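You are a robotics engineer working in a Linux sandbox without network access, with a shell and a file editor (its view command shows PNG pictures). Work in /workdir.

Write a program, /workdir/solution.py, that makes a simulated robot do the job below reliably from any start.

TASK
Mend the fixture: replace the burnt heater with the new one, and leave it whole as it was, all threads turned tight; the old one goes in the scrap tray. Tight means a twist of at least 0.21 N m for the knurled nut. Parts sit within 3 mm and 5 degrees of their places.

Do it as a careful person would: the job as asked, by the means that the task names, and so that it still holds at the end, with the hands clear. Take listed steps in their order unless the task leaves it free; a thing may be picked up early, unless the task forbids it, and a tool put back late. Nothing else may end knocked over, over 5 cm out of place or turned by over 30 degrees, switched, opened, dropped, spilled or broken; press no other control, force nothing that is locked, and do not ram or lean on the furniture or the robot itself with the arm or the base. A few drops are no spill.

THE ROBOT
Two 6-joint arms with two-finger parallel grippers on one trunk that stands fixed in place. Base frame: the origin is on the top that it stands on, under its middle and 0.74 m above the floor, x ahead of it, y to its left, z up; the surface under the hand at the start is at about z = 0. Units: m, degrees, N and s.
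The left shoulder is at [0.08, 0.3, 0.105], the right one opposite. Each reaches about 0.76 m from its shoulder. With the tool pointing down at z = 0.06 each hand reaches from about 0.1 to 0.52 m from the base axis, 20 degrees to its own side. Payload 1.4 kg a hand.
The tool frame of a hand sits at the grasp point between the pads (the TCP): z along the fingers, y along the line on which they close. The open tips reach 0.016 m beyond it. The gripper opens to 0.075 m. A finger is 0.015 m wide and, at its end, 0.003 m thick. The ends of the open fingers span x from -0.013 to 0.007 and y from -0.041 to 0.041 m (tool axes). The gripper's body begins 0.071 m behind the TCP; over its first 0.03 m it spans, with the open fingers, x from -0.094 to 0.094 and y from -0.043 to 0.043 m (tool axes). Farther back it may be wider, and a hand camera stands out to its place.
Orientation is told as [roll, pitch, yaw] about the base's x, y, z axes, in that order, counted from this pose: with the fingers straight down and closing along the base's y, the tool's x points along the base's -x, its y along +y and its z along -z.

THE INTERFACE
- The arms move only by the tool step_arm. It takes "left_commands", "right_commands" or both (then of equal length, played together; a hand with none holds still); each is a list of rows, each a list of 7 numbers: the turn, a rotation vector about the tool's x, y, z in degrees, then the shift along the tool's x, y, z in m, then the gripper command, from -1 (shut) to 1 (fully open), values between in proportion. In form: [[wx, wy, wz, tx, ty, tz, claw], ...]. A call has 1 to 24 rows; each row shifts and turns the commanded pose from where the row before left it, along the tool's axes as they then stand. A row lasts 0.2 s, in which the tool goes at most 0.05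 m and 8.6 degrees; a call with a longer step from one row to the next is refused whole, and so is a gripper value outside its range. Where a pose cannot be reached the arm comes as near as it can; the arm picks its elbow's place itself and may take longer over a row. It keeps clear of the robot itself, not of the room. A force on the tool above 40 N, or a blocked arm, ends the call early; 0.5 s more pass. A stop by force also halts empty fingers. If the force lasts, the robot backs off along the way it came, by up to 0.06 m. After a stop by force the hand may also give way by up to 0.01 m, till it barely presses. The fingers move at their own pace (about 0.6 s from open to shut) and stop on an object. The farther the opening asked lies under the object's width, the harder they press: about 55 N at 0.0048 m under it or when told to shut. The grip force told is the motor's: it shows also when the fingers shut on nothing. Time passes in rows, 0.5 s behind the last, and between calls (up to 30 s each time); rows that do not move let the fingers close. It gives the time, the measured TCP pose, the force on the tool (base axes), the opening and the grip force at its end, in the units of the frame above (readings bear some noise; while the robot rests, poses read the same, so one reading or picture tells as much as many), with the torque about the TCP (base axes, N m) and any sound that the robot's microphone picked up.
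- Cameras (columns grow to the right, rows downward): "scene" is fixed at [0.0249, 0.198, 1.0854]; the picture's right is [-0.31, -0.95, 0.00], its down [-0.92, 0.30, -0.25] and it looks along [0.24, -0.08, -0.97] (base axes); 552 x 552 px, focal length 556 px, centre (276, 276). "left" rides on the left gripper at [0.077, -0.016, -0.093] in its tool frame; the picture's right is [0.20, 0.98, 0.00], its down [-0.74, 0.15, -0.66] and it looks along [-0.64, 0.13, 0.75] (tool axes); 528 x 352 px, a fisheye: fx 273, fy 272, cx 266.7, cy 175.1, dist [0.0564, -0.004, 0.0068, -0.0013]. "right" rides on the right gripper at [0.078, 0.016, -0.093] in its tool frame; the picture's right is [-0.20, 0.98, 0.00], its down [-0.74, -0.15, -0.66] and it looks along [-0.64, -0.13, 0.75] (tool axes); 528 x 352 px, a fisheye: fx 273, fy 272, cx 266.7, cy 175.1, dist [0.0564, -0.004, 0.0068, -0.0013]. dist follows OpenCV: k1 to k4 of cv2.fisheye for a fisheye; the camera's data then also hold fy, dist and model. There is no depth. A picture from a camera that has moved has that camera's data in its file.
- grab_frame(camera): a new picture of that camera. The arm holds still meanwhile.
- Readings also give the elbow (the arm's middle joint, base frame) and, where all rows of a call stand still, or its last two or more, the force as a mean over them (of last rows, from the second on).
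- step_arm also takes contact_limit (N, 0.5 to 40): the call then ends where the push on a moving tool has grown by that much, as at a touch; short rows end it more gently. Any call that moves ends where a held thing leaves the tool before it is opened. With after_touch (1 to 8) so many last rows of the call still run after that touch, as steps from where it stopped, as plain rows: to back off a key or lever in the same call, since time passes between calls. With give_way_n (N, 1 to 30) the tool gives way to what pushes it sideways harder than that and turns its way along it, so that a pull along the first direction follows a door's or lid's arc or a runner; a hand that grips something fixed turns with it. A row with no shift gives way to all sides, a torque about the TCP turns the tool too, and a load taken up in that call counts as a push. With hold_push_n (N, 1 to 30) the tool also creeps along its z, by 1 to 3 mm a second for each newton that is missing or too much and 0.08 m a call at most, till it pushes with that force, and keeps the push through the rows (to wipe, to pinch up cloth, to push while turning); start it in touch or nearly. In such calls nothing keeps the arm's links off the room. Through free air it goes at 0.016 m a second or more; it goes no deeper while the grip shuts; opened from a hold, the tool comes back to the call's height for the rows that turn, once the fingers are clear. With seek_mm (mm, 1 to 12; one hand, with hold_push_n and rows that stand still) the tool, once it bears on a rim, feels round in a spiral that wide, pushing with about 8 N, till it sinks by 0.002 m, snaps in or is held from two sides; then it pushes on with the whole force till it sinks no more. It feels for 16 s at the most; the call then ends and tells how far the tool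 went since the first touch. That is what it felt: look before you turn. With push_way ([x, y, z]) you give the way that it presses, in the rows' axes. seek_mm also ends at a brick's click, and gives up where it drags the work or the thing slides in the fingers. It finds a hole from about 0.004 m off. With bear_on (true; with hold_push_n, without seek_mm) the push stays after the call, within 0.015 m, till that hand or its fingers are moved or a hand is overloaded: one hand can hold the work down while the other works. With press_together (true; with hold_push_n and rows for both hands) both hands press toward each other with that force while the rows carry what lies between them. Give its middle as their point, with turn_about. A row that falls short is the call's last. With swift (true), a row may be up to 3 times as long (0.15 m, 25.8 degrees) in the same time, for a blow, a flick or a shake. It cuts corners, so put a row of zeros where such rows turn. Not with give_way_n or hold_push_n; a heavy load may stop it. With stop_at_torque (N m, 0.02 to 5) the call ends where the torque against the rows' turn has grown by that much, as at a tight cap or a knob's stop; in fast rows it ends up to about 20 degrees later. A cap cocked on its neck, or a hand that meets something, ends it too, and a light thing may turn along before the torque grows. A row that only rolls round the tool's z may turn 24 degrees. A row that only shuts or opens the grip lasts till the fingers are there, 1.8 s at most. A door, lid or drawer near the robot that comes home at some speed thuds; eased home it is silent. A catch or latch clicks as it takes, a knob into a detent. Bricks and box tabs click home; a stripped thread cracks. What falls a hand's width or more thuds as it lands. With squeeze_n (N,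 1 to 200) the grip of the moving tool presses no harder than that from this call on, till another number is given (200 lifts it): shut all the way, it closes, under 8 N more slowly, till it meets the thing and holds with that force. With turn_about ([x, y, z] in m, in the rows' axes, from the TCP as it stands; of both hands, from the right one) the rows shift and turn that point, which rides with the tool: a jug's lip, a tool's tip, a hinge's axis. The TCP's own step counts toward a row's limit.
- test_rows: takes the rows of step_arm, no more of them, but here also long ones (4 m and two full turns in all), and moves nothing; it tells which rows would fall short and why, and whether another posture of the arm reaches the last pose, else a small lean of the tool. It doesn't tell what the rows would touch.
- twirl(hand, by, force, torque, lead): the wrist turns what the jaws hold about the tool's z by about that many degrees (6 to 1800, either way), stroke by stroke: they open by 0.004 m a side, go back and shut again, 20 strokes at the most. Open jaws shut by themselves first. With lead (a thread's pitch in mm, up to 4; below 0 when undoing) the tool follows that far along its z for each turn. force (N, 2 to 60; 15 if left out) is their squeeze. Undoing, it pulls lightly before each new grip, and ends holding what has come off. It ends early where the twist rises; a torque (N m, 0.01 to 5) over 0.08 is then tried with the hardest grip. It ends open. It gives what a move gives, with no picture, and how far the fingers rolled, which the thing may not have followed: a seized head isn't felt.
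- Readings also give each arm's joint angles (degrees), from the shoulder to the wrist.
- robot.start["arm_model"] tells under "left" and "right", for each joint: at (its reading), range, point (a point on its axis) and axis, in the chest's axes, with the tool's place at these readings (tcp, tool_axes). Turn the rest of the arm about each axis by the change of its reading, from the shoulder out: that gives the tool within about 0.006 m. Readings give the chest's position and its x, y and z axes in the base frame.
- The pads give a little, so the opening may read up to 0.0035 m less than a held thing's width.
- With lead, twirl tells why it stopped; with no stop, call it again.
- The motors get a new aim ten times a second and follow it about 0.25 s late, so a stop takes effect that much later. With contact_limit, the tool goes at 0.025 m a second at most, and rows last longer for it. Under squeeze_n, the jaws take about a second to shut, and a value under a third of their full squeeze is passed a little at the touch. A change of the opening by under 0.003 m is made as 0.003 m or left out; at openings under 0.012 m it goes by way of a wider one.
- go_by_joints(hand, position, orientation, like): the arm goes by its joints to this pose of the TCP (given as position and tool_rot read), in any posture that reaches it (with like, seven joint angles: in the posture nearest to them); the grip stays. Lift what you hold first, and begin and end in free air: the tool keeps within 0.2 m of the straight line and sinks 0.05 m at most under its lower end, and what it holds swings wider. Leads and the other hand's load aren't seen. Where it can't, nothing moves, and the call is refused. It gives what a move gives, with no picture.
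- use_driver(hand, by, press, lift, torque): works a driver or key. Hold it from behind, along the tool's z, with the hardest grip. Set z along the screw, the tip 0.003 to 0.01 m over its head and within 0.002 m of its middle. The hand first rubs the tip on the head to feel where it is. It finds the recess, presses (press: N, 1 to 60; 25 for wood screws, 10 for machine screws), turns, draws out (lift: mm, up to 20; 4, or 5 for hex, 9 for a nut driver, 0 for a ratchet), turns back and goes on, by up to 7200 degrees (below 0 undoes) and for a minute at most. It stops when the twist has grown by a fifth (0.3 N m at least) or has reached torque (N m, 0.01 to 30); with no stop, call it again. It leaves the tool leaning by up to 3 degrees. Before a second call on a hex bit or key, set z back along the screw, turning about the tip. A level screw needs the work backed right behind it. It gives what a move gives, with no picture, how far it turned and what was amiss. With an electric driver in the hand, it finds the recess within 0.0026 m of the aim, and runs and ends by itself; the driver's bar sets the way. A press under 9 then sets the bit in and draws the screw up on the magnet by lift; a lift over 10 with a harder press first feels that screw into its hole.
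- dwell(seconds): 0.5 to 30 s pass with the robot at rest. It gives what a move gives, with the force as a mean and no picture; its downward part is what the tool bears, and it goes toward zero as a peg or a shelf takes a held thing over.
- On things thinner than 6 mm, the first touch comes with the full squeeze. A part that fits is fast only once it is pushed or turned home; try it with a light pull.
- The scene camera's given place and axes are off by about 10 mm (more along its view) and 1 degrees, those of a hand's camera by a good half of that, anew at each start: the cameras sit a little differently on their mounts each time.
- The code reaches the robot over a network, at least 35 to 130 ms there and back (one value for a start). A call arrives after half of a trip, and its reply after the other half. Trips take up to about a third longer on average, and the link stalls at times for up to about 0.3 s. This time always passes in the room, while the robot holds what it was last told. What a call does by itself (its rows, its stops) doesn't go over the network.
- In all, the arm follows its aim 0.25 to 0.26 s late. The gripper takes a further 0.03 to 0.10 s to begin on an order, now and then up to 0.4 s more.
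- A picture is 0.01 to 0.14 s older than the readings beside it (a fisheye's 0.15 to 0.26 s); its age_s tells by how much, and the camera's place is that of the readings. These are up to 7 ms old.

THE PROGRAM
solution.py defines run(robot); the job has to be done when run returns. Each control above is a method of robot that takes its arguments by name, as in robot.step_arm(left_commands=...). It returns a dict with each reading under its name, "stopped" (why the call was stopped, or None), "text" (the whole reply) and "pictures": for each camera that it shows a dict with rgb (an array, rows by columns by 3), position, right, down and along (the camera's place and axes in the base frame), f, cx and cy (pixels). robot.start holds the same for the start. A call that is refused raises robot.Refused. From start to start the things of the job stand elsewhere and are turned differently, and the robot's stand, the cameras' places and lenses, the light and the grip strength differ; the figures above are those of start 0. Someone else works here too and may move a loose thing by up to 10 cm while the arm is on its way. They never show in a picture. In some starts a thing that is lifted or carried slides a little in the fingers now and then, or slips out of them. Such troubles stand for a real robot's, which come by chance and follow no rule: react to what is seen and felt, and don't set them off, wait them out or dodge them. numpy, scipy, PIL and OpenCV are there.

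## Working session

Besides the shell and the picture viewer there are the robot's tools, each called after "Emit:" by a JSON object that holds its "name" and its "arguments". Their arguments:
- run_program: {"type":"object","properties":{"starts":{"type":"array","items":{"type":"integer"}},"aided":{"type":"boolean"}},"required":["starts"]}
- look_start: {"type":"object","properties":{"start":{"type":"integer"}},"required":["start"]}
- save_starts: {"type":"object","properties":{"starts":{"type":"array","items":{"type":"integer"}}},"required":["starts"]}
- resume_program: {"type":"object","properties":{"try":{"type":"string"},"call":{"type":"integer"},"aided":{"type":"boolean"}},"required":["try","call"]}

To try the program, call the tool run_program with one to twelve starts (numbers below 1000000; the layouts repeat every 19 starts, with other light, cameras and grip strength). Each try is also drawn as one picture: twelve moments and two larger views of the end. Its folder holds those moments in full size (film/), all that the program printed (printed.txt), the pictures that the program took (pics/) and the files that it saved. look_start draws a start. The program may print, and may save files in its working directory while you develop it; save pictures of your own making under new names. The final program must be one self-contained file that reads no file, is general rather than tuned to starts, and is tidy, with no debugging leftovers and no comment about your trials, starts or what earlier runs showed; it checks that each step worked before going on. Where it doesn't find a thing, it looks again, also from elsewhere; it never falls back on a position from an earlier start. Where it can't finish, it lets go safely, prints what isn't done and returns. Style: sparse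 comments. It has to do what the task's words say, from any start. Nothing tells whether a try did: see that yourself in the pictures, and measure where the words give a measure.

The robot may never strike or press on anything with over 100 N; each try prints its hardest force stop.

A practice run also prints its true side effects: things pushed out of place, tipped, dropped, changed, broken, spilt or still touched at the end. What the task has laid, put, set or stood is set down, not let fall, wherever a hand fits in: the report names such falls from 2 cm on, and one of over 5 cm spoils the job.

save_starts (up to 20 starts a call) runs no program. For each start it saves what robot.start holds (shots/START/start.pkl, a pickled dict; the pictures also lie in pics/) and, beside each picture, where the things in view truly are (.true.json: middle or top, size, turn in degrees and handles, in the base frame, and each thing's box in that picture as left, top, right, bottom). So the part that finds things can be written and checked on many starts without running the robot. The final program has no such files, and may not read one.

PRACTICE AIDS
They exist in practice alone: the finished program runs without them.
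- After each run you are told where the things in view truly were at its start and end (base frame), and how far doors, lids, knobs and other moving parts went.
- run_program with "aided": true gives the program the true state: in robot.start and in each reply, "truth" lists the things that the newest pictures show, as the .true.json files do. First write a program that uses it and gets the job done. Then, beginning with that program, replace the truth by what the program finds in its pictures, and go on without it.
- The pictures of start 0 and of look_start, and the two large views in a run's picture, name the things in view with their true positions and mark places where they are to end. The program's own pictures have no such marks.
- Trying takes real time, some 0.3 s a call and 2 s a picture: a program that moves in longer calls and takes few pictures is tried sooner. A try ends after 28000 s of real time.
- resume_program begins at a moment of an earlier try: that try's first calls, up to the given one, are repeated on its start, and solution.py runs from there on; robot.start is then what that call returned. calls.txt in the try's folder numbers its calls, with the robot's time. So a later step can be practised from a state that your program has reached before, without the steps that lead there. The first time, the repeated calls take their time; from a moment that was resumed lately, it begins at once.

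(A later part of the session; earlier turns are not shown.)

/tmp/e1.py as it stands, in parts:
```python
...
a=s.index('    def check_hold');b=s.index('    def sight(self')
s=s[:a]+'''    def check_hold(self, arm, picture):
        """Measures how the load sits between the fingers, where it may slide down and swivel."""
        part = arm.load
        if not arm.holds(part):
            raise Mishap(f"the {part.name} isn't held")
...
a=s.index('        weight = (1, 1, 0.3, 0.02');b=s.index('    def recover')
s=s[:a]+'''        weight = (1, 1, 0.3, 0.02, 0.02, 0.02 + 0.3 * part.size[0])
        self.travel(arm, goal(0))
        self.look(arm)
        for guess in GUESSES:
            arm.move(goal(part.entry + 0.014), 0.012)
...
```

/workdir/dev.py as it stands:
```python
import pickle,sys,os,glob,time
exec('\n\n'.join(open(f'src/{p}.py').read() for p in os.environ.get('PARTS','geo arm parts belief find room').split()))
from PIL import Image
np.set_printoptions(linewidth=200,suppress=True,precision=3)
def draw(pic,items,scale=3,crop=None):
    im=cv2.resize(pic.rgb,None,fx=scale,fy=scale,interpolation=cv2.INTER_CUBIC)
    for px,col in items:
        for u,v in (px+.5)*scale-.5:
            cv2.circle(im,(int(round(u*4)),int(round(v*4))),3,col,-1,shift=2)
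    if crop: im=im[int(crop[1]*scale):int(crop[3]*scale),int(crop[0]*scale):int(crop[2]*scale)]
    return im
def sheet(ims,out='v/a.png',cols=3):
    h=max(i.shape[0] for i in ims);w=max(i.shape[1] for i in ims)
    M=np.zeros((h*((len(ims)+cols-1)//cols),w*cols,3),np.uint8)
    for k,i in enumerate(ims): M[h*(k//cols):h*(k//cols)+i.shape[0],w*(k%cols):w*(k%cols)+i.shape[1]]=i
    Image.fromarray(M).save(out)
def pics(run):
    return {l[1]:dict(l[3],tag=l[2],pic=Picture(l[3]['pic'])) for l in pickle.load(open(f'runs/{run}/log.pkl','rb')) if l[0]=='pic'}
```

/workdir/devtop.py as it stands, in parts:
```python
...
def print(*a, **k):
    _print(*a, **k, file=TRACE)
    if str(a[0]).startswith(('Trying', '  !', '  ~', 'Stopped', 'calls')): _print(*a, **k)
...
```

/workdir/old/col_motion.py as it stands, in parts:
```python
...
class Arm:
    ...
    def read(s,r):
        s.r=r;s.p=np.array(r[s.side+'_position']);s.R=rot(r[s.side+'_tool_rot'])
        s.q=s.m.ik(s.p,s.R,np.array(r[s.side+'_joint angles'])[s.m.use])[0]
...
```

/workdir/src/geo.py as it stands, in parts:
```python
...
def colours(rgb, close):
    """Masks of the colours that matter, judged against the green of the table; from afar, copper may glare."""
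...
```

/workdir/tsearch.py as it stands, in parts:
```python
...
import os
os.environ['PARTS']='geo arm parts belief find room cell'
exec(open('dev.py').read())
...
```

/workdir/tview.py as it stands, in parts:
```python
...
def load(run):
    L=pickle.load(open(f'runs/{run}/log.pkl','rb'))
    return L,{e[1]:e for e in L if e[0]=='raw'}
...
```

Emit:
{"name": "run_program", "arguments": {"starts": [4012,4013,4014,4015,4016,4017,4018,4019,4020,4021,4022,4023]}}

```text
start 4012: the program ran to its end; ended at 1166 s after 641 calls; force stops 0; side effects: none; picture: runs/041_start4012/film.png
truly, at the start (base frame, m): new heater middle [0.344, -0.393, 0.014], turned 176.0 degrees; sample heat sink middle [0.35, -0.25, 0.059], turned -90.0 degrees; load bar middle [0.35, -0.25, 0.079], turned -90.0 degrees; knurled nut middle [0.35, -0.17, 0.097], turned -90.0 degrees; knurled nut middle [0.35, -0.33, 0.097], turned -90.0 degrees; mend scrap top [0.318, -0.509, 0.004], turned 89.0 degrees; fixture leaflet middle [0.581, -0.164, 0.133], turned -85.0 degrees; scrap tray middle [0.318, -0.509, 0.014], turned 89.0 degrees; solder spool middle [0.64, 0.24, 0.02], turned -70.0 degrees
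truly, at the end (base frame, m): sample heat sink middle [0.35, -0.25, 0.059], turned -90.0 degrees; load bar middle [0.349, -0.249, 0.079], turned -90.0 degrees; knurled nut middle [0.35, -0.17, 0.097], turned -26.0 degrees; knurled nut middle [0.35, -0.33, 0.097], turned 9.0 degrees; burnt heater middle [0.321, -0.507, 0.018], turned -91.0 degrees; mend scrap top [0.318, -0.509, 0.004], turned 89.0 degrees; scrap tray middle [0.318, -0.509, 0.014], turned 89.0 degrees; solder spool middle [0.64, 0.24, 0.02], turned -70.0 degrees; fixture leaflet middle [0.581, -0.164, 0.133], turned -85.0 degrees
The fixture is mended.

start 4013: the program ran to its end; ended at 1246 s after 706 calls; force stops 0; side effects: none; picture: runs/041_start4013/film.png
truly, at the start (base frame, m): new heater middle [0.248, 0.11, 0.014], turned -93.0 degrees; sample heat sink middle [0.35, 0.15, 0.059], turned -90.0 degrees; load bar middle [0.35, 0.15, 0.079], turned -90.0 degrees; knurled nut middle [0.35, 0.23, 0.097], turned -90.0 degrees; knurled nut middle [0.35, 0.07, 0.097], turned -90.0 degrees; mend scrap top [0.239, -0.141, 0.004], turned -168.0 degrees; fixture leaflet middle [0.576, 0.247, 0.133], turned -88.0 degrees; wipe carton middle [0.615, -0.29, 0.055], turned -94.0 degrees; scrap tray middle [0.239, -0.141, 0.014], turned -168.0 degrees; solder spool middle [0.64, 0.64, 0.02], turned -70.0 degrees
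truly, at the end (base frame, m): sample heat sink middle [0.35, 0.15, 0.06], turned -90.0 degrees; load bar middle [0.35, 0.15, 0.079], turned -90.0 degrees; knurled nut middle [0.35, 0.23, 0.097], turned -18.0 degrees; knurled nut middle [0.35, 0.07, 0.097], turned 27.0 degrees; burnt heater middle [0.234, -0.142, 0.018], turned -168.0 degrees; mend scrap top [0.239, -0.141, 0.004], turned -168.0 degrees; scrap tray middle [0.239, -0.141, 0.014], turned -168.0 degrees; fixture leaflet middle [0.576, 0.247, 0.133], turned -88.0 degrees; wipe carton middle [0.615, -0.29, 0.055], turned -94.0 degrees
The fixture is mended.

start 4014: the program ran to its end; ended at 1275 s after 728 calls; force stops 0; side effects: none; picture: runs/041_start4014/film.png
truly, at the start (base frame, m): new heater middle [0.167, 0.074, 0.014], turned -157.0 degrees; sample heat sink middle [0.35, 0.05, 0.059], turned -90.0 degrees; load bar middle [0.35, 0.05, 0.079], turned -90.0 degrees; knurled nut middle [0.35, 0.13, 0.097], turned -90.0 degrees; knurled nut middle [0.35, -0.03, 0.097], turned -90.0 degrees; mend scrap top [0.375, -0.143, 0.004], turned 33.0 degrees; fixture leaflet middle [0.553, 0.211, 0.133], turned -85.0 degrees; scrap tray middle [0.375, -0.143, 0.014], turned 33.0 degrees; wipe carton middle [0.615, -0.39, 0.055], turned -94.0 degrees
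truly, at the end (base frame, m): sample heat sink middle [0.35, 0.05, 0.06], turned -90.0 degrees; load bar middle [0.349, 0.05, 0.079], turned -90.0 degrees; knurled nut middle [0.35, 0.13, 0.097], turned -21.0 degrees; knurled nut middle [0.35, -0.03, 0.097], turned 23.0 degrees; burnt heater middle [0.374, -0.144, 0.018], turned 122.0 degrees; mend scrap top [0.375, -0.143, 0.004], turned 33.0 degrees; scrap tray middle [0.375, -0.143, 0.014], turned 33.0 degrees; fixture leaflet middle [0.553, 0.211, 0.133], turned -85.0 degrees; wipe carton middle [0.615, -0.39, 0.055], turned -94.0 degrees
The fixture is mended.

start 4015: the program ran to its end; ended at 1295 s after 717 calls; force stops 0; side effects: none; picture: runs/041_start4015/film.png
truly, at the start (base frame, m): new heater middle [0.227, 0.04, 0.014], turned -41.0 degrees; sample heat sink middle [0.35, 0.05, 0.059], turned -90.0 degrees; load bar middle [0.35, 0.05, 0.079], turned -90.0 degrees; knurled nut middle [0.35, 0.13, 0.097], turned -90.0 degrees; knurled nut middle [0.35, -0.03, 0.097], turned -90.0 degrees; burnt heater middle [0.35, 0.05, 0.032], turned -90.0 degrees; mend scrap top [0.385, -0.144, 0.004], turned 38.0 degrees; scrap tray middle [0.385, -0.144, 0.014], turned 38.0 degrees; fixture leaflet middle [0.566, 0.177, 0.133], turned -82.0 degrees; wipe carton middle [0.615, -0.39, 0.055], turned -94.0 degrees; solder spool middle [0.64, 0.54, 0.02], turned -70.0 degrees
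truly, at the end (base frame, m): new heater middle [0.35, 0.05, 0.032], turned 0.0 degrees; sample heat sink middle [0.35, 0.05, 0.06], turned -91.0 degrees; load bar middle [0.35, 0.051, 0.079], turned -90.0 degrees; knurled nut middle [0.35, 0.13, 0.097], turned -25.0 degrees; knurled nut middle [0.35, -0.03, 0.097], turned 21.0 degrees; burnt heater middle [0.384, -0.145, 0.018], turned 38.0 degrees; mend scrap top [0.385, -0.144, 0.004], turned 38.0 degrees; scrap tray middle [0.385, -0.144, 0.014], turned 38.0 degrees; fixture leaflet middle [0.566, 0.177, 0.133], turned -82.0 degrees; wipe carton middle [0.615, -0.39, 0.055], turned -94.0 degrees
Trying again: the burnt heater wasn't where expected
The fixture is mended.

start 4016: the program ran to its end; ended at 1368 s after 743 calls; force stops 0; side effects: none; picture: runs/041_start4016/film.png
truly, at the start (base frame, m): new heater middle [0.189, 0.075, 0.014], turned -61.0 degrees; sample heat sink middle [0.3, 0.1, 0.059], turned -90.0 degrees; load bar middle [0.3, 0.1, 0.079], turned -90.0 degrees; knurled nut middle [0.3, 0.18, 0.097], turned -90.0 degrees; knurled nut middle [0.3, 0.02, 0.097], turned -90.0 degrees; mend scrap top [0.35, -0.155, 0.004], turned -90.0 degrees; wipe carton middle [0.565, -0.34, 0.055], turned -94.0 degrees; scrap tray middle [0.35, -0.155, 0.014], turned -90.0 degrees; fixture leaflet middle [0.514, 0.194, 0.133], turned -79.0 degrees
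truly, at the end (base frame, m): sample heat sink middle [0.3, 0.1, 0.06], turned -91.0 degrees; load bar middle [0.3, 0.1, 0.079], turned -90.0 degrees; knurled nut middle [0.3, 0.18, 0.097], turned -12.0 degrees; knurled nut middle [0.3, 0.02, 0.097], turned 17.0 degrees; burnt heater middle [0.347, -0.158, 0.018], turned 90.0 degrees; mend scrap top [0.35, -0.155, 0.004], turned -90.0 degrees; scrap tray middle [0.35, -0.155, 0.014], turned -90.0 degrees; fixture leaflet middle [0.514, 0.194, 0.133], turned -79.0 degrees; wipe carton middle [0.565, -0.34, 0.055], turned -94.0 degrees
The fixture is mended.

start 4017: the program ran to its end; ended at 1128 s after 622 calls; force stops 0; side effects: none; picture: runs/041_start4017/film.png
truly, at the start (base frame, m): new heater middle [0.363, -0.48, 0.014], turned 65.0 degrees; sample heat sink middle [0.35, -0.2, 0.059], turned -90.0 degrees; load bar middle [0.35, -0.2, 0.079], turned -90.0 degrees; knurled nut middle [0.35, -0.12, 0.097], turned -90.0 degrees; knurled nut middle [0.35, -0.28, 0.097], turned -90.0 degrees; mend scrap top [0.228, -0.352, 0.004], turned -172.0 degrees; scrap tray middle [0.228, -0.352, 0.014], turned -172.0 degrees; solder spool middle [0.64, 0.29, 0.02], turned -70.0 degrees; fixture leaflet middle [0.54, -0.052, 0.133], turned -78.0 degrees; wipe carton middle [0.615, -0.64, 0.055], turned -94.0 degrees
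truly, at the end (base frame, m): sample heat sink middle [0.35, -0.2, 0.06], turned -90.0 degrees; load bar middle [0.35, -0.201, 0.079], turned -90.0 degrees; knurled nut middle [0.35, -0.12, 0.097], turned -4.0 degrees; knurled nut middle [0.35, -0.28, 0.097], turned 29.0 degrees; burnt heater middle [0.227, -0.352, 0.018], turned -172.0 degrees; mend scrap top [0.228, -0.352, 0.004], turned -172.0 degrees; scrap tray middle [0.228, -0.352, 0.014], turned -172.0 degrees; solder spool middle [0.64, 0.29, 0.02], turned -70.0 degrees; fixture leaflet middle [0.54, -0.052, 0.133], turned -78.0 degrees
The fixture is mended.

start 4018: the program ran to its end; ended at 1227 s after 685 calls; force stops 0; side effects: none; picture: runs/041_start4018/film.png
truly, at the start (base frame, m): new heater middle [0.194, 0.105, 0.014], turned -88.0 degrees; sample heat sink middle [0.3, 0.1, 0.059], turned -90.0 degrees; load bar middle [0.3, 0.1, 0.079], turned -90.0 degrees; knurled nut middle [0.3, 0.18, 0.097], turned -90.0 degrees; knurled nut middle [0.3, 0.02, 0.097], turned -90.0 degrees; mend scrap top [0.35, -0.155, 0.004], turned -90.0 degrees; fixture leaflet middle [0.532, 0.245, 0.133], turned -89.0 degrees; wipe carton middle [0.565, -0.34, 0.055], turned -94.0 degrees; scrap tray middle [0.35, -0.155, 0.014], turned -90.0 degrees; solder spool middle [0.59, 0.59, 0.02], turned -70.0 degrees
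truly, at the end (base frame, m): sample heat sink middle [0.3, 0.1, 0.06], turned -91.0 degrees; load bar middle [0.3, 0.1, 0.079], turned -90.0 degrees; knurled nut middle [0.3, 0.18, 0.097], turned -11.0 degrees; knurled nut middle [0.3, 0.02, 0.097], turned 14.0 degrees; burnt heater middle [0.349, -0.157, 0.018], turned 91.0 degrees; mend scrap top [0.35, -0.155, 0.004], turned -90.0 degrees; scrap tray middle [0.35, -0.155, 0.014], turned -90.0 degrees; fixture leaflet middle [0.532, 0.245, 0.133], turned -89.0 degrees; wipe carton middle [0.565, -0.34, 0.055], turned -94.0 degrees; solder spool middle [0.59, 0.59, 0.02], turned -70.0 degrees
Trying again: the burnt heater wasn't where expected
Trying again: the burnt heater wasn't where expected
The fixture is mended.

start 4019: the program ran to its end; ended at 1349 s after 778 calls; force stops 0; side effects: none; picture: runs/041_start4019/film.png
truly, at the start (base frame, m): new heater middle [0.24, -0.108, 0.014], turned -178.0 degrees; sample heat sink middle [0.35, 0.05, 0.059], turned -90.0 degrees; load bar middle [0.35, 0.05, 0.079], turned -90.0 degrees; knurled nut middle [0.35, 0.13, 0.097], turned -90.0 degrees; knurled nut middle [0.35, -0.03, 0.097], turned -90.0 degrees; mend scrap top [0.34, -0.157, 0.004], turned -180.0 degrees; scrap tray middle [0.34, -0.157, 0.014], turned -180.0 degrees; fixture leaflet middle [0.588, 0.202, 0.133], turned -83.0 degrees; wipe carton middle [0.615, -0.39, 0.055], turned -94.0 degrees
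truly, at the end (base frame, m): sample heat sink middle [0.35, 0.05, 0.06], turned -90.0 degrees; load bar middle [0.35, 0.05, 0.079], turned -90.0 degrees; knurled nut middle [0.35, 0.13, 0.097], turned -21.0 degrees; knurled nut middle [0.35, -0.03, 0.097], turned 24.0 degrees; burnt heater middle [0.338, -0.157, 0.018], turned 90.0 degrees; mend scrap top [0.34, -0.157, 0.004], turned -180.0 degrees; scrap tray middle [0.34, -0.157, 0.014], turned -180.0 degrees; fixture leaflet middle [0.588, 0.202, 0.133], turned -83.0 degrees; wipe carton middle [0.615, -0.39, 0.055], turned -94.0 degrees
The fixture is mended.

start 4020: the program ran to its end; ended at 1253 s after 706 calls; force stops 0; side effects: none; picture: runs/041_start4020/film.png
truly, at the start (base frame, m): new heater middle [0.277, -0.011, 0.014], turned -149.0 degrees; sample heat sink middle [0.35, 0.15, 0.059], turned -90.0 degrees; load bar middle [0.35, 0.15, 0.079], turned -90.0 degrees; knurled nut middle [0.35, 0.23, 0.097], turned -90.0 degrees; knurled nut middle [0.35, 0.07, 0.097], turned -90.0 degrees; mend scrap top [0.255, -0.16, 0.004], turned -8.0 degrees; fixture leaflet middle [0.571, 0.287, 0.133], turned -88.0 degrees; wipe carton middle [0.615, -0.29, 0.055], turned -94.0 degrees; scrap tray middle [0.255, -0.16, 0.014], turned -8.0 degrees; solder spool middle [0.64, 0.64, 0.02], turned -70.0 degrees
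truly, at the end (base frame, m): sample heat sink middle [0.35, 0.15, 0.06], turned -90.0 degrees; load bar middle [0.35, 0.15, 0.079], turned -90.0 degrees; knurled nut middle [0.35, 0.23, 0.097], turned -36.0 degrees; knurled nut middle [0.35, 0.07, 0.097], turned 25.0 degrees; burnt heater middle [0.252, -0.16, 0.018], turned 82.0 degrees; mend scrap top [0.255, -0.16, 0.004], turned -8.0 degrees; scrap tray middle [0.255, -0.16, 0.014], turned -8.0 degrees; fixture leaflet middle [0.571, 0.287, 0.133], turned -88.0 degrees; wipe carton middle [0.615, -0.29, 0.055], turned -94.0 degrees
The fixture is mended.

start 4021: the program ran to its end; ended at 1415 s after 777 calls; force stops 0; side effects: none; picture: runs/041_start4021/film.png
truly, at the start (base frame, m): new heater middle [0.108, -0.047, 0.014], turned 0.0 degrees; sample heat sink middle [0.35, 0.05, 0.059], turned -90.0 degrees; load bar middle [0.35, 0.05, 0.079], turned -90.0 degrees; knurled nut middle [0.35, 0.13, 0.097], turned -90.0 degrees; knurled nut middle [0.35, -0.03, 0.097], turned -90.0 degrees; mend scrap top [0.4, -0.205, 0.004], turned -90.0 degrees; scrap tray middle [0.4, -0.205, 0.014], turned -90.0 degrees; fixture leaflet middle [0.582, 0.155, 0.133], turned -92.0 degrees; wipe carton middle [0.615, -0.39, 0.055], turned -94.0 degrees; solder spool middle [0.64, 0.54, 0.02], turned -70.0 degrees
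truly, at the end (base frame, m): new heater middle [0.35, 0.05, 0.032], turned 0.0 degrees; sample heat sink middle [0.35, 0.051, 0.06], turned -90.0 degrees; load bar middle [0.349, 0.05, 0.079], turned -90.0 degrees; knurled nut middle [0.35, 0.13, 0.097], turned -13.0 degrees; knurled nut middle [0.35, -0.03, 0.097], turned 16.0 degrees; burnt heater middle [0.399, -0.205, 0.018], turned 91.0 degrees; mend scrap top [0.4, -0.205, 0.004], turned -90.0 degrees; scrap tray middle [0.4, -0.205, 0.014], turned -90.0 degrees; fixture leaflet middle [0.582, 0.155, 0.133], turned -92.0 degrees; wipe carton middle [0.615, -0.39, 0.055], turned -94.0 degrees; solder spool middle [0.64, 0.54, 0.02], turned -70.0 degrees
Trying again: stopped in row 7 (left hand): the held thing left the tool; the commanded pose is now the measured one
Trying again: stopped in row 5 (left hand): the held thing left the tool; the commanded pose is now the measured one
The fixture is mended.

start 4022: the program ran to its end; ended at 1145 s after 630 calls; force stops 0; side effects: none; picture: runs/041_start4022/film.png
truly, at the start (base frame, m): new heater middle [0.259, -0.414, 0.014], turned 122.0 degrees; sample heat sink middle [0.3, -0.25, 0.059], turned -90.0 degrees; load bar middle [0.3, -0.25, 0.079], turned -90.0 degrees; knurled nut middle [0.3, -0.17, 0.097], turned -90.0 degrees; knurled nut middle [0.3, -0.33, 0.097], turned -90.0 degrees; mend scrap top [0.35, -0.505, 0.004], turned -90.0 degrees; solder spool middle [0.59, 0.24, 0.02], turned -70.0 degrees; scrap tray middle [0.35, -0.505, 0.014], turned -90.0 degrees; fixture leaflet middle [0.514, -0.098, 0.133], turned -81.0 degrees
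truly, at the end (base frame, m): new heater middle [0.3, -0.25, 0.032], turned 180.0 degrees; sample heat sink middle [0.3, -0.25, 0.06], turned -90.0 degrees; load bar middle [0.3, -0.251, 0.079], turned -90.0 degrees; knurled nut middle [0.3, -0.17, 0.097], turned -20.0 degrees; knurled nut middle [0.3, -0.33, 0.097], turned 28.0 degrees; burnt heater middle [0.349, -0.503, 0.018], turned -90.0 degrees; mend scrap top [0.35, -0.505, 0.004], turned -90.0 degrees; solder spool middle [0.59, 0.24, 0.02], turned -70.0 degrees; scrap tray middle [0.35, -0.505, 0.014], turned -90.0 degrees; fixture leaflet middle [0.514, -0.098, 0.133], turned -81.0 degrees
The fixture is mended.

start 4023: the program ran to its end; ended at 1287 s after 719 calls; force stops 0; side effects: none; picture: runs/041_start4023/film.png
truly, at the start (base frame, m): new heater middle [0.343, -0.027, 0.014], turned 21.0 degrees; sample heat sink middle [0.35, 0.15, 0.059], turned -90.0 degrees; load bar middle [0.35, 0.15, 0.079], turned -90.0 degrees; knurled nut middle [0.35, 0.23, 0.097], turned -90.0 degrees; knurled nut middle [0.35, 0.07, 0.097], turned -90.0 degrees; mend scrap top [0.182, -0.108, 0.004], turned -157.0 degrees; wipe carton middle [0.615, -0.29, 0.055], turned -94.0 degrees; fixture leaflet middle [0.582, 0.138, 0.133], turned -87.0 degrees; scrap tray middle [0.182, -0.108, 0.014], turned -157.0 degrees; solder spool middle [0.64, 0.64, 0.02], turned -70.0 degrees
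truly, at the end (base frame, m): sample heat sink middle [0.351, 0.15, 0.06], turned -90.0 degrees; load bar middle [0.351, 0.149, 0.079], turned -90.0 degrees; knurled nut middle [0.35, 0.23, 0.097], turned -21.0 degrees; knurled nut middle [0.35, 0.07, 0.097], turned 29.0 degrees; burnt heater middle [0.18, -0.11, 0.018], turned 113.0 degrees; mend scrap top [0.182, -0.108, 0.004], turned -157.0 degrees; scrap tray middle [0.182, -0.108, 0.014], turned -157.0 degrees; fixture leaflet middle [0.582, 0.138, 0.133], turned -87.0 degrees; wipe carton middle [0.615, -0.29, 0.055], turned -94.0 degrees
The fixture is mended.
```

```bash
cd /workdir && cat > t.py <<'E'
import json,glob,numpy as np,cv2,os
from PIL import Image
def seat_views(run,seat):
    out=[]
    for f in sorted(glob.glob(f'runs/{run}/pics/*.png'),key=lambda f:int(os.path.basename(f).split('_')[0])):
        if 'scene' in f: continue
        j=json.load(open(f[:-4]+'.json'));p=np.array(j['position'])
        out.append((f,np.hypot(*(p[:2]-seat)),p[2]))
    return out
rows=[]
for run,seat,lo,hi in (('039_start4010',(0.35,0.15),0.40,0.64),('041_start4021',(0.35,0.05),0.40,0.64)):
    v=seat_views(run,seat);n=len(v);sel=[x for x in v[int(lo*n):int(hi*n)] if x[1]<0.1 and x[2]<0.225]
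    sel=sel[:10];ims=[]
    for f,_,_ in sel:
        im=np.array(Image.open(f).convert('RGB'))[0:280,124:404].copy();cv2.putText(im,run[-4:]+' '+os.path.basename(f)[:-4],(3,14),0,0.5,(255,255,0),1);ims.append(im)
    ims+= [np.zeros((280,280,3),np.uint8)]*(10-len(ims));rows+=[np.hstack(ims[:5]),np.hstack(ims[5:])]
Image.fromarray(np.vstack(rows)).save('v/a.png')
E
python3 t.py && ls -la v/a.png
```

```text
-rw-r--r-- 1 agent agent 902993 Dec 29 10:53 v/a.png
```

View /workdir/v/a.png

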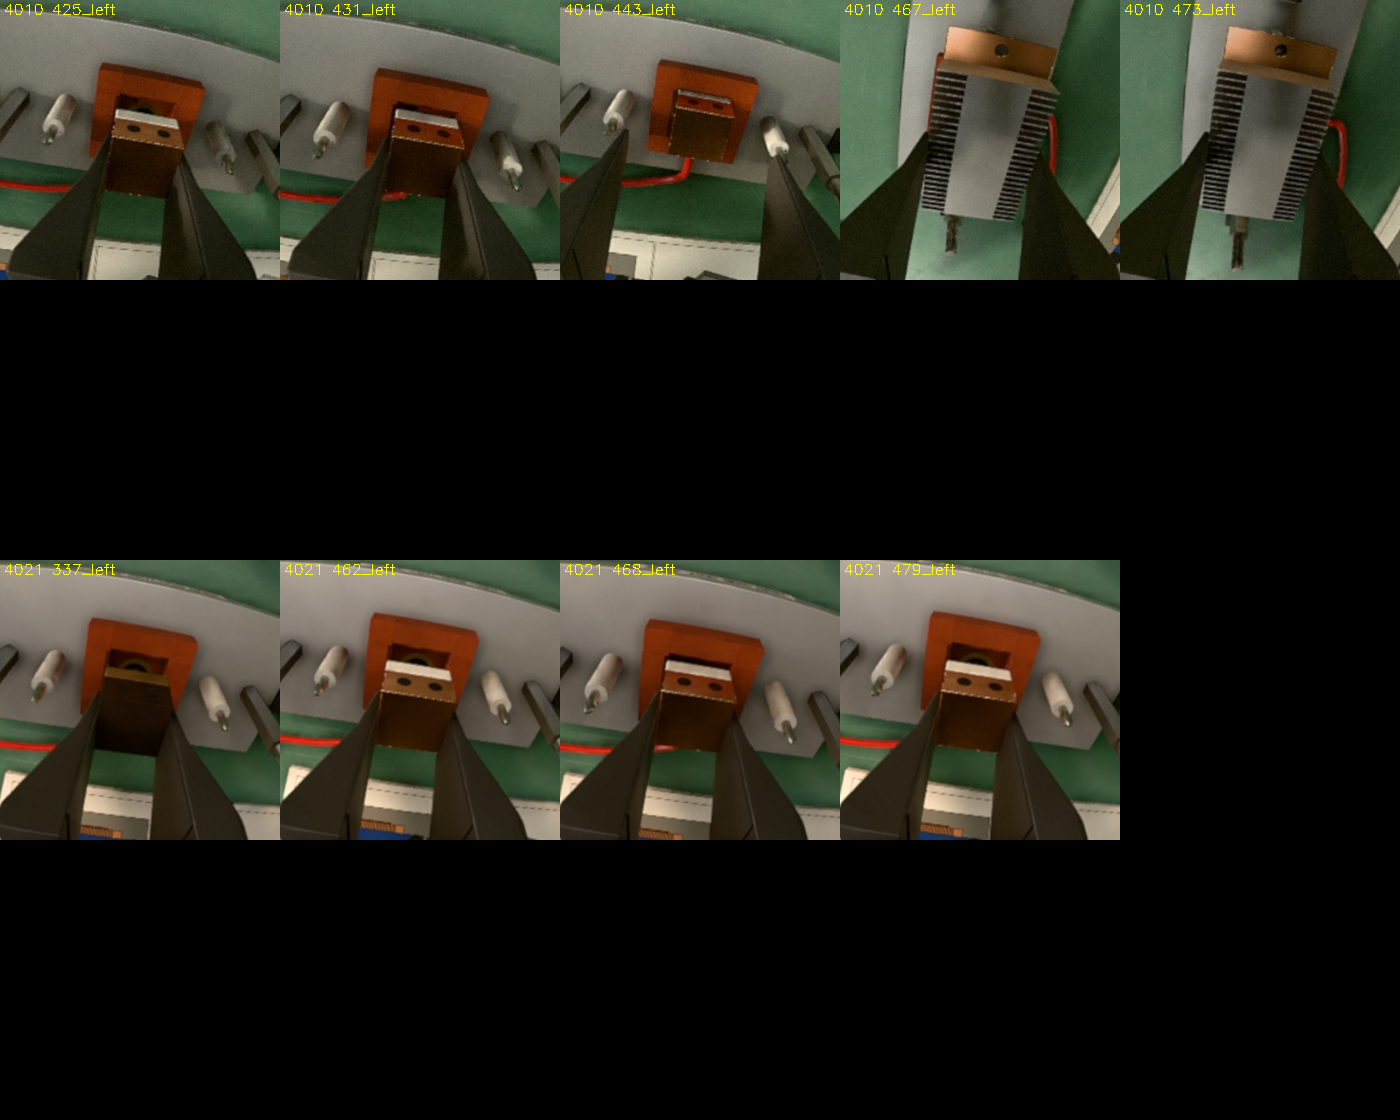

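```bash
cd /workdir && cat > t.py <<'E'
import os
os.environ['PARTS']='geo arm parts belief find room cell'
exec(open('dev.py').read())
import json
rows=[]
for run,lo,hi in (('041_start4018',0,0),('041_start4015',0,0),('039_start4004',0,0)):
    fs=sorted(glob.glob(f'runs/{run}/pics/*_right.png'),key=lambda f:int(os.path.basename(f).split('_')[0]))
    fs=[f for f in fs if int(os.path.basename(f).split('_')[0])>5]
    print(run,len(fs))
    fs=fs[7:7+14];ims=[]
    for f in fs:
        rgb=np.array(Image.open(f).convert('RGB'));c=colours(cv2.GaussianBlur(rgb.astype(np.float32),(0,0),0.5),True)
        im=rgb.copy();edge=cv2.morphologyEx(c['dark'].astype(np.uint8),cv2.MORPH_GRADIENT,np.ones((2,2),np.uint8))>0;im[edge]=(0,255,255)
        im=im[0:240,144:384].copy();cv2.putText(im,run[-4:]+' '+os.path.basename(f)[:3],(3,14),0,0.5,(255,255,0),1);ims.append(im)
    ims+=[np.zeros((240,240,3),np.uint8)]*(14-len(ims));rows+=[np.hstack(ims[:7]),np.hstack(ims[7:])]
Image.fromarray(np.vstack(rows)).save('v/a.png')
E
python3 t.py
```

```text
041_start4018 19
041_start4015 47
039_start4004 24
```

View /workdir/v/a.png

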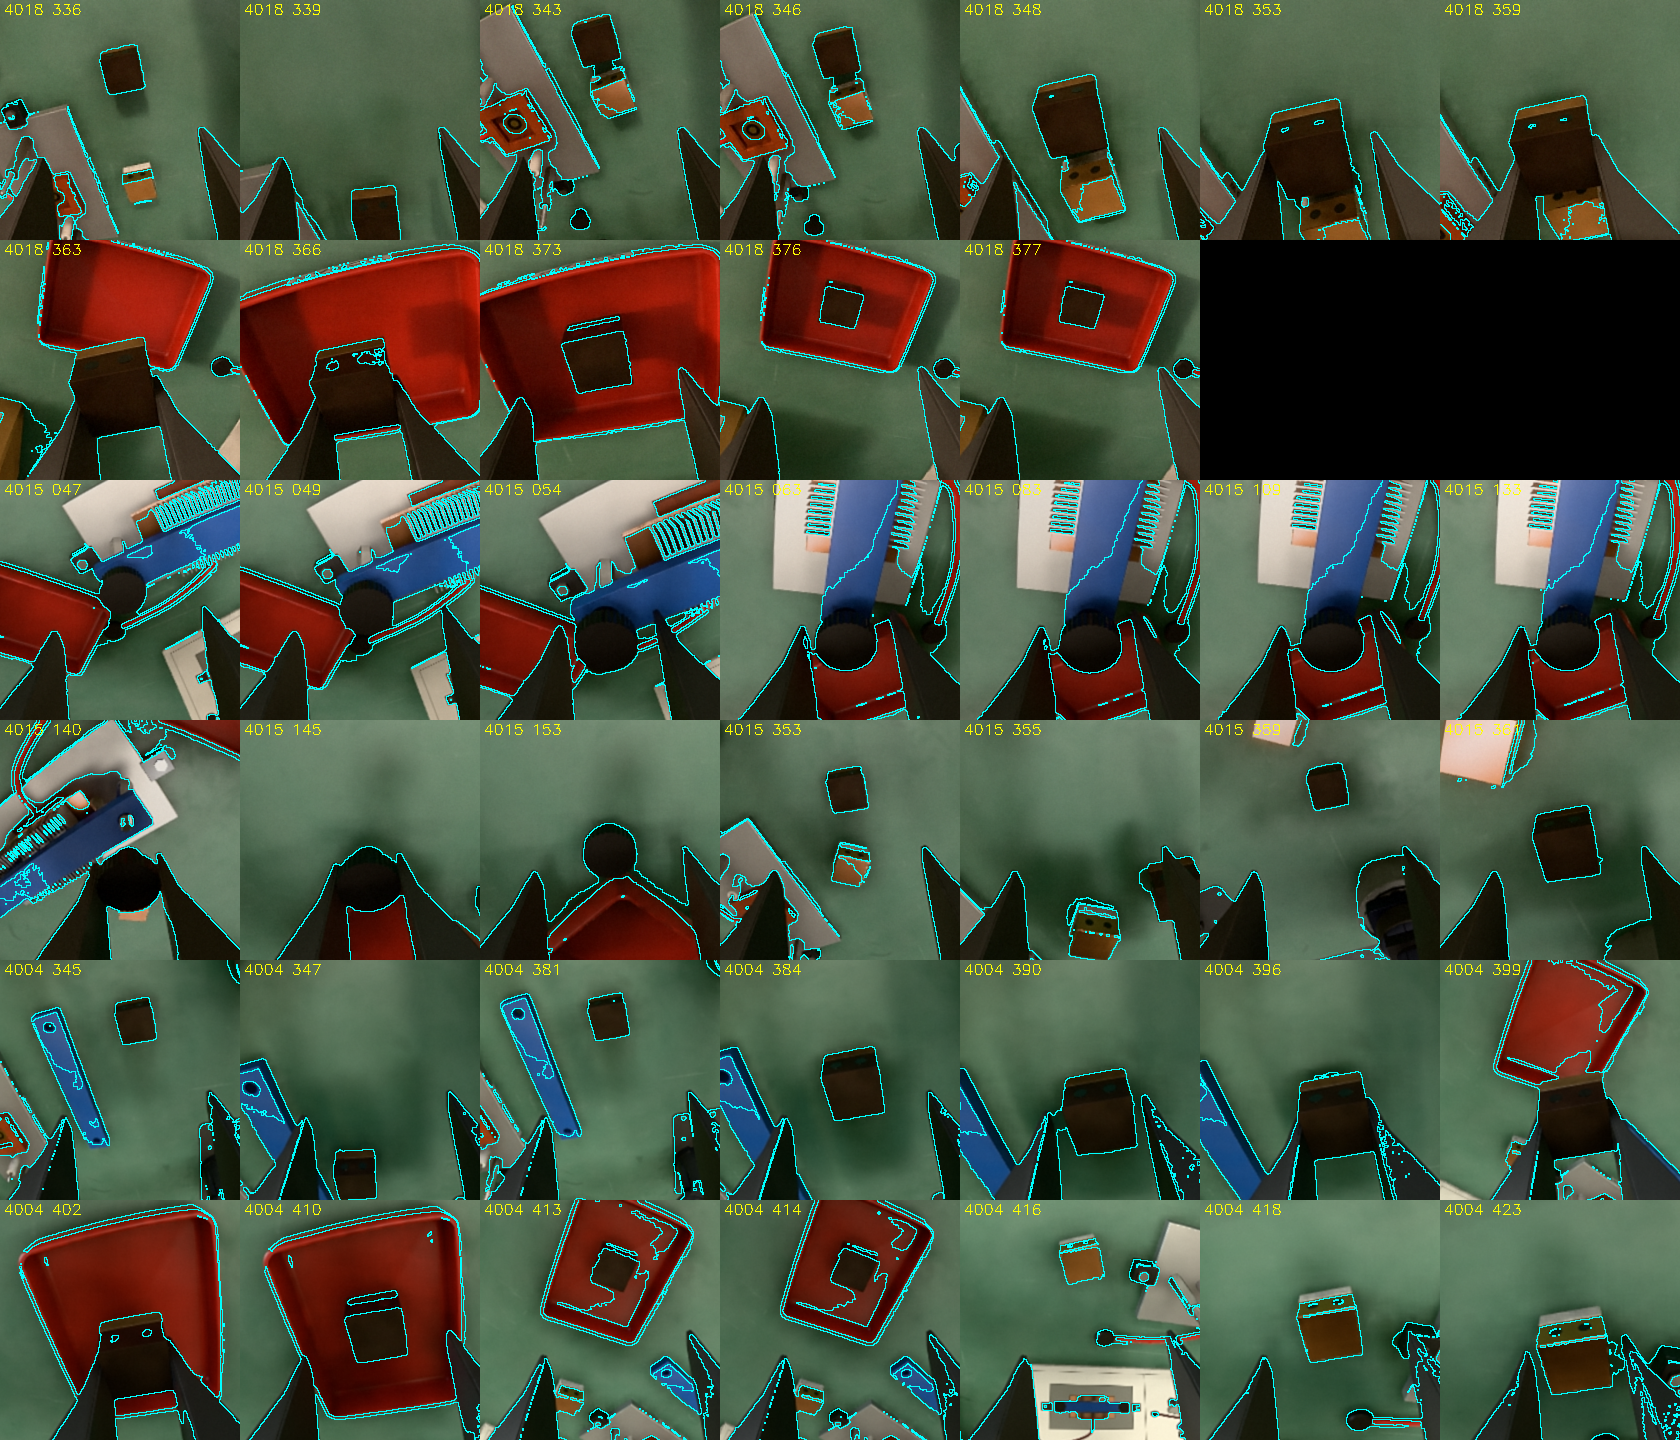

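```bash
cd /workdir && cmp solution.py runs/041_start4023/solution.py && cmp solution.py old/final039.py && python3 -m py_compile solution.py && echo "final in place"
```

```text
final in place
```

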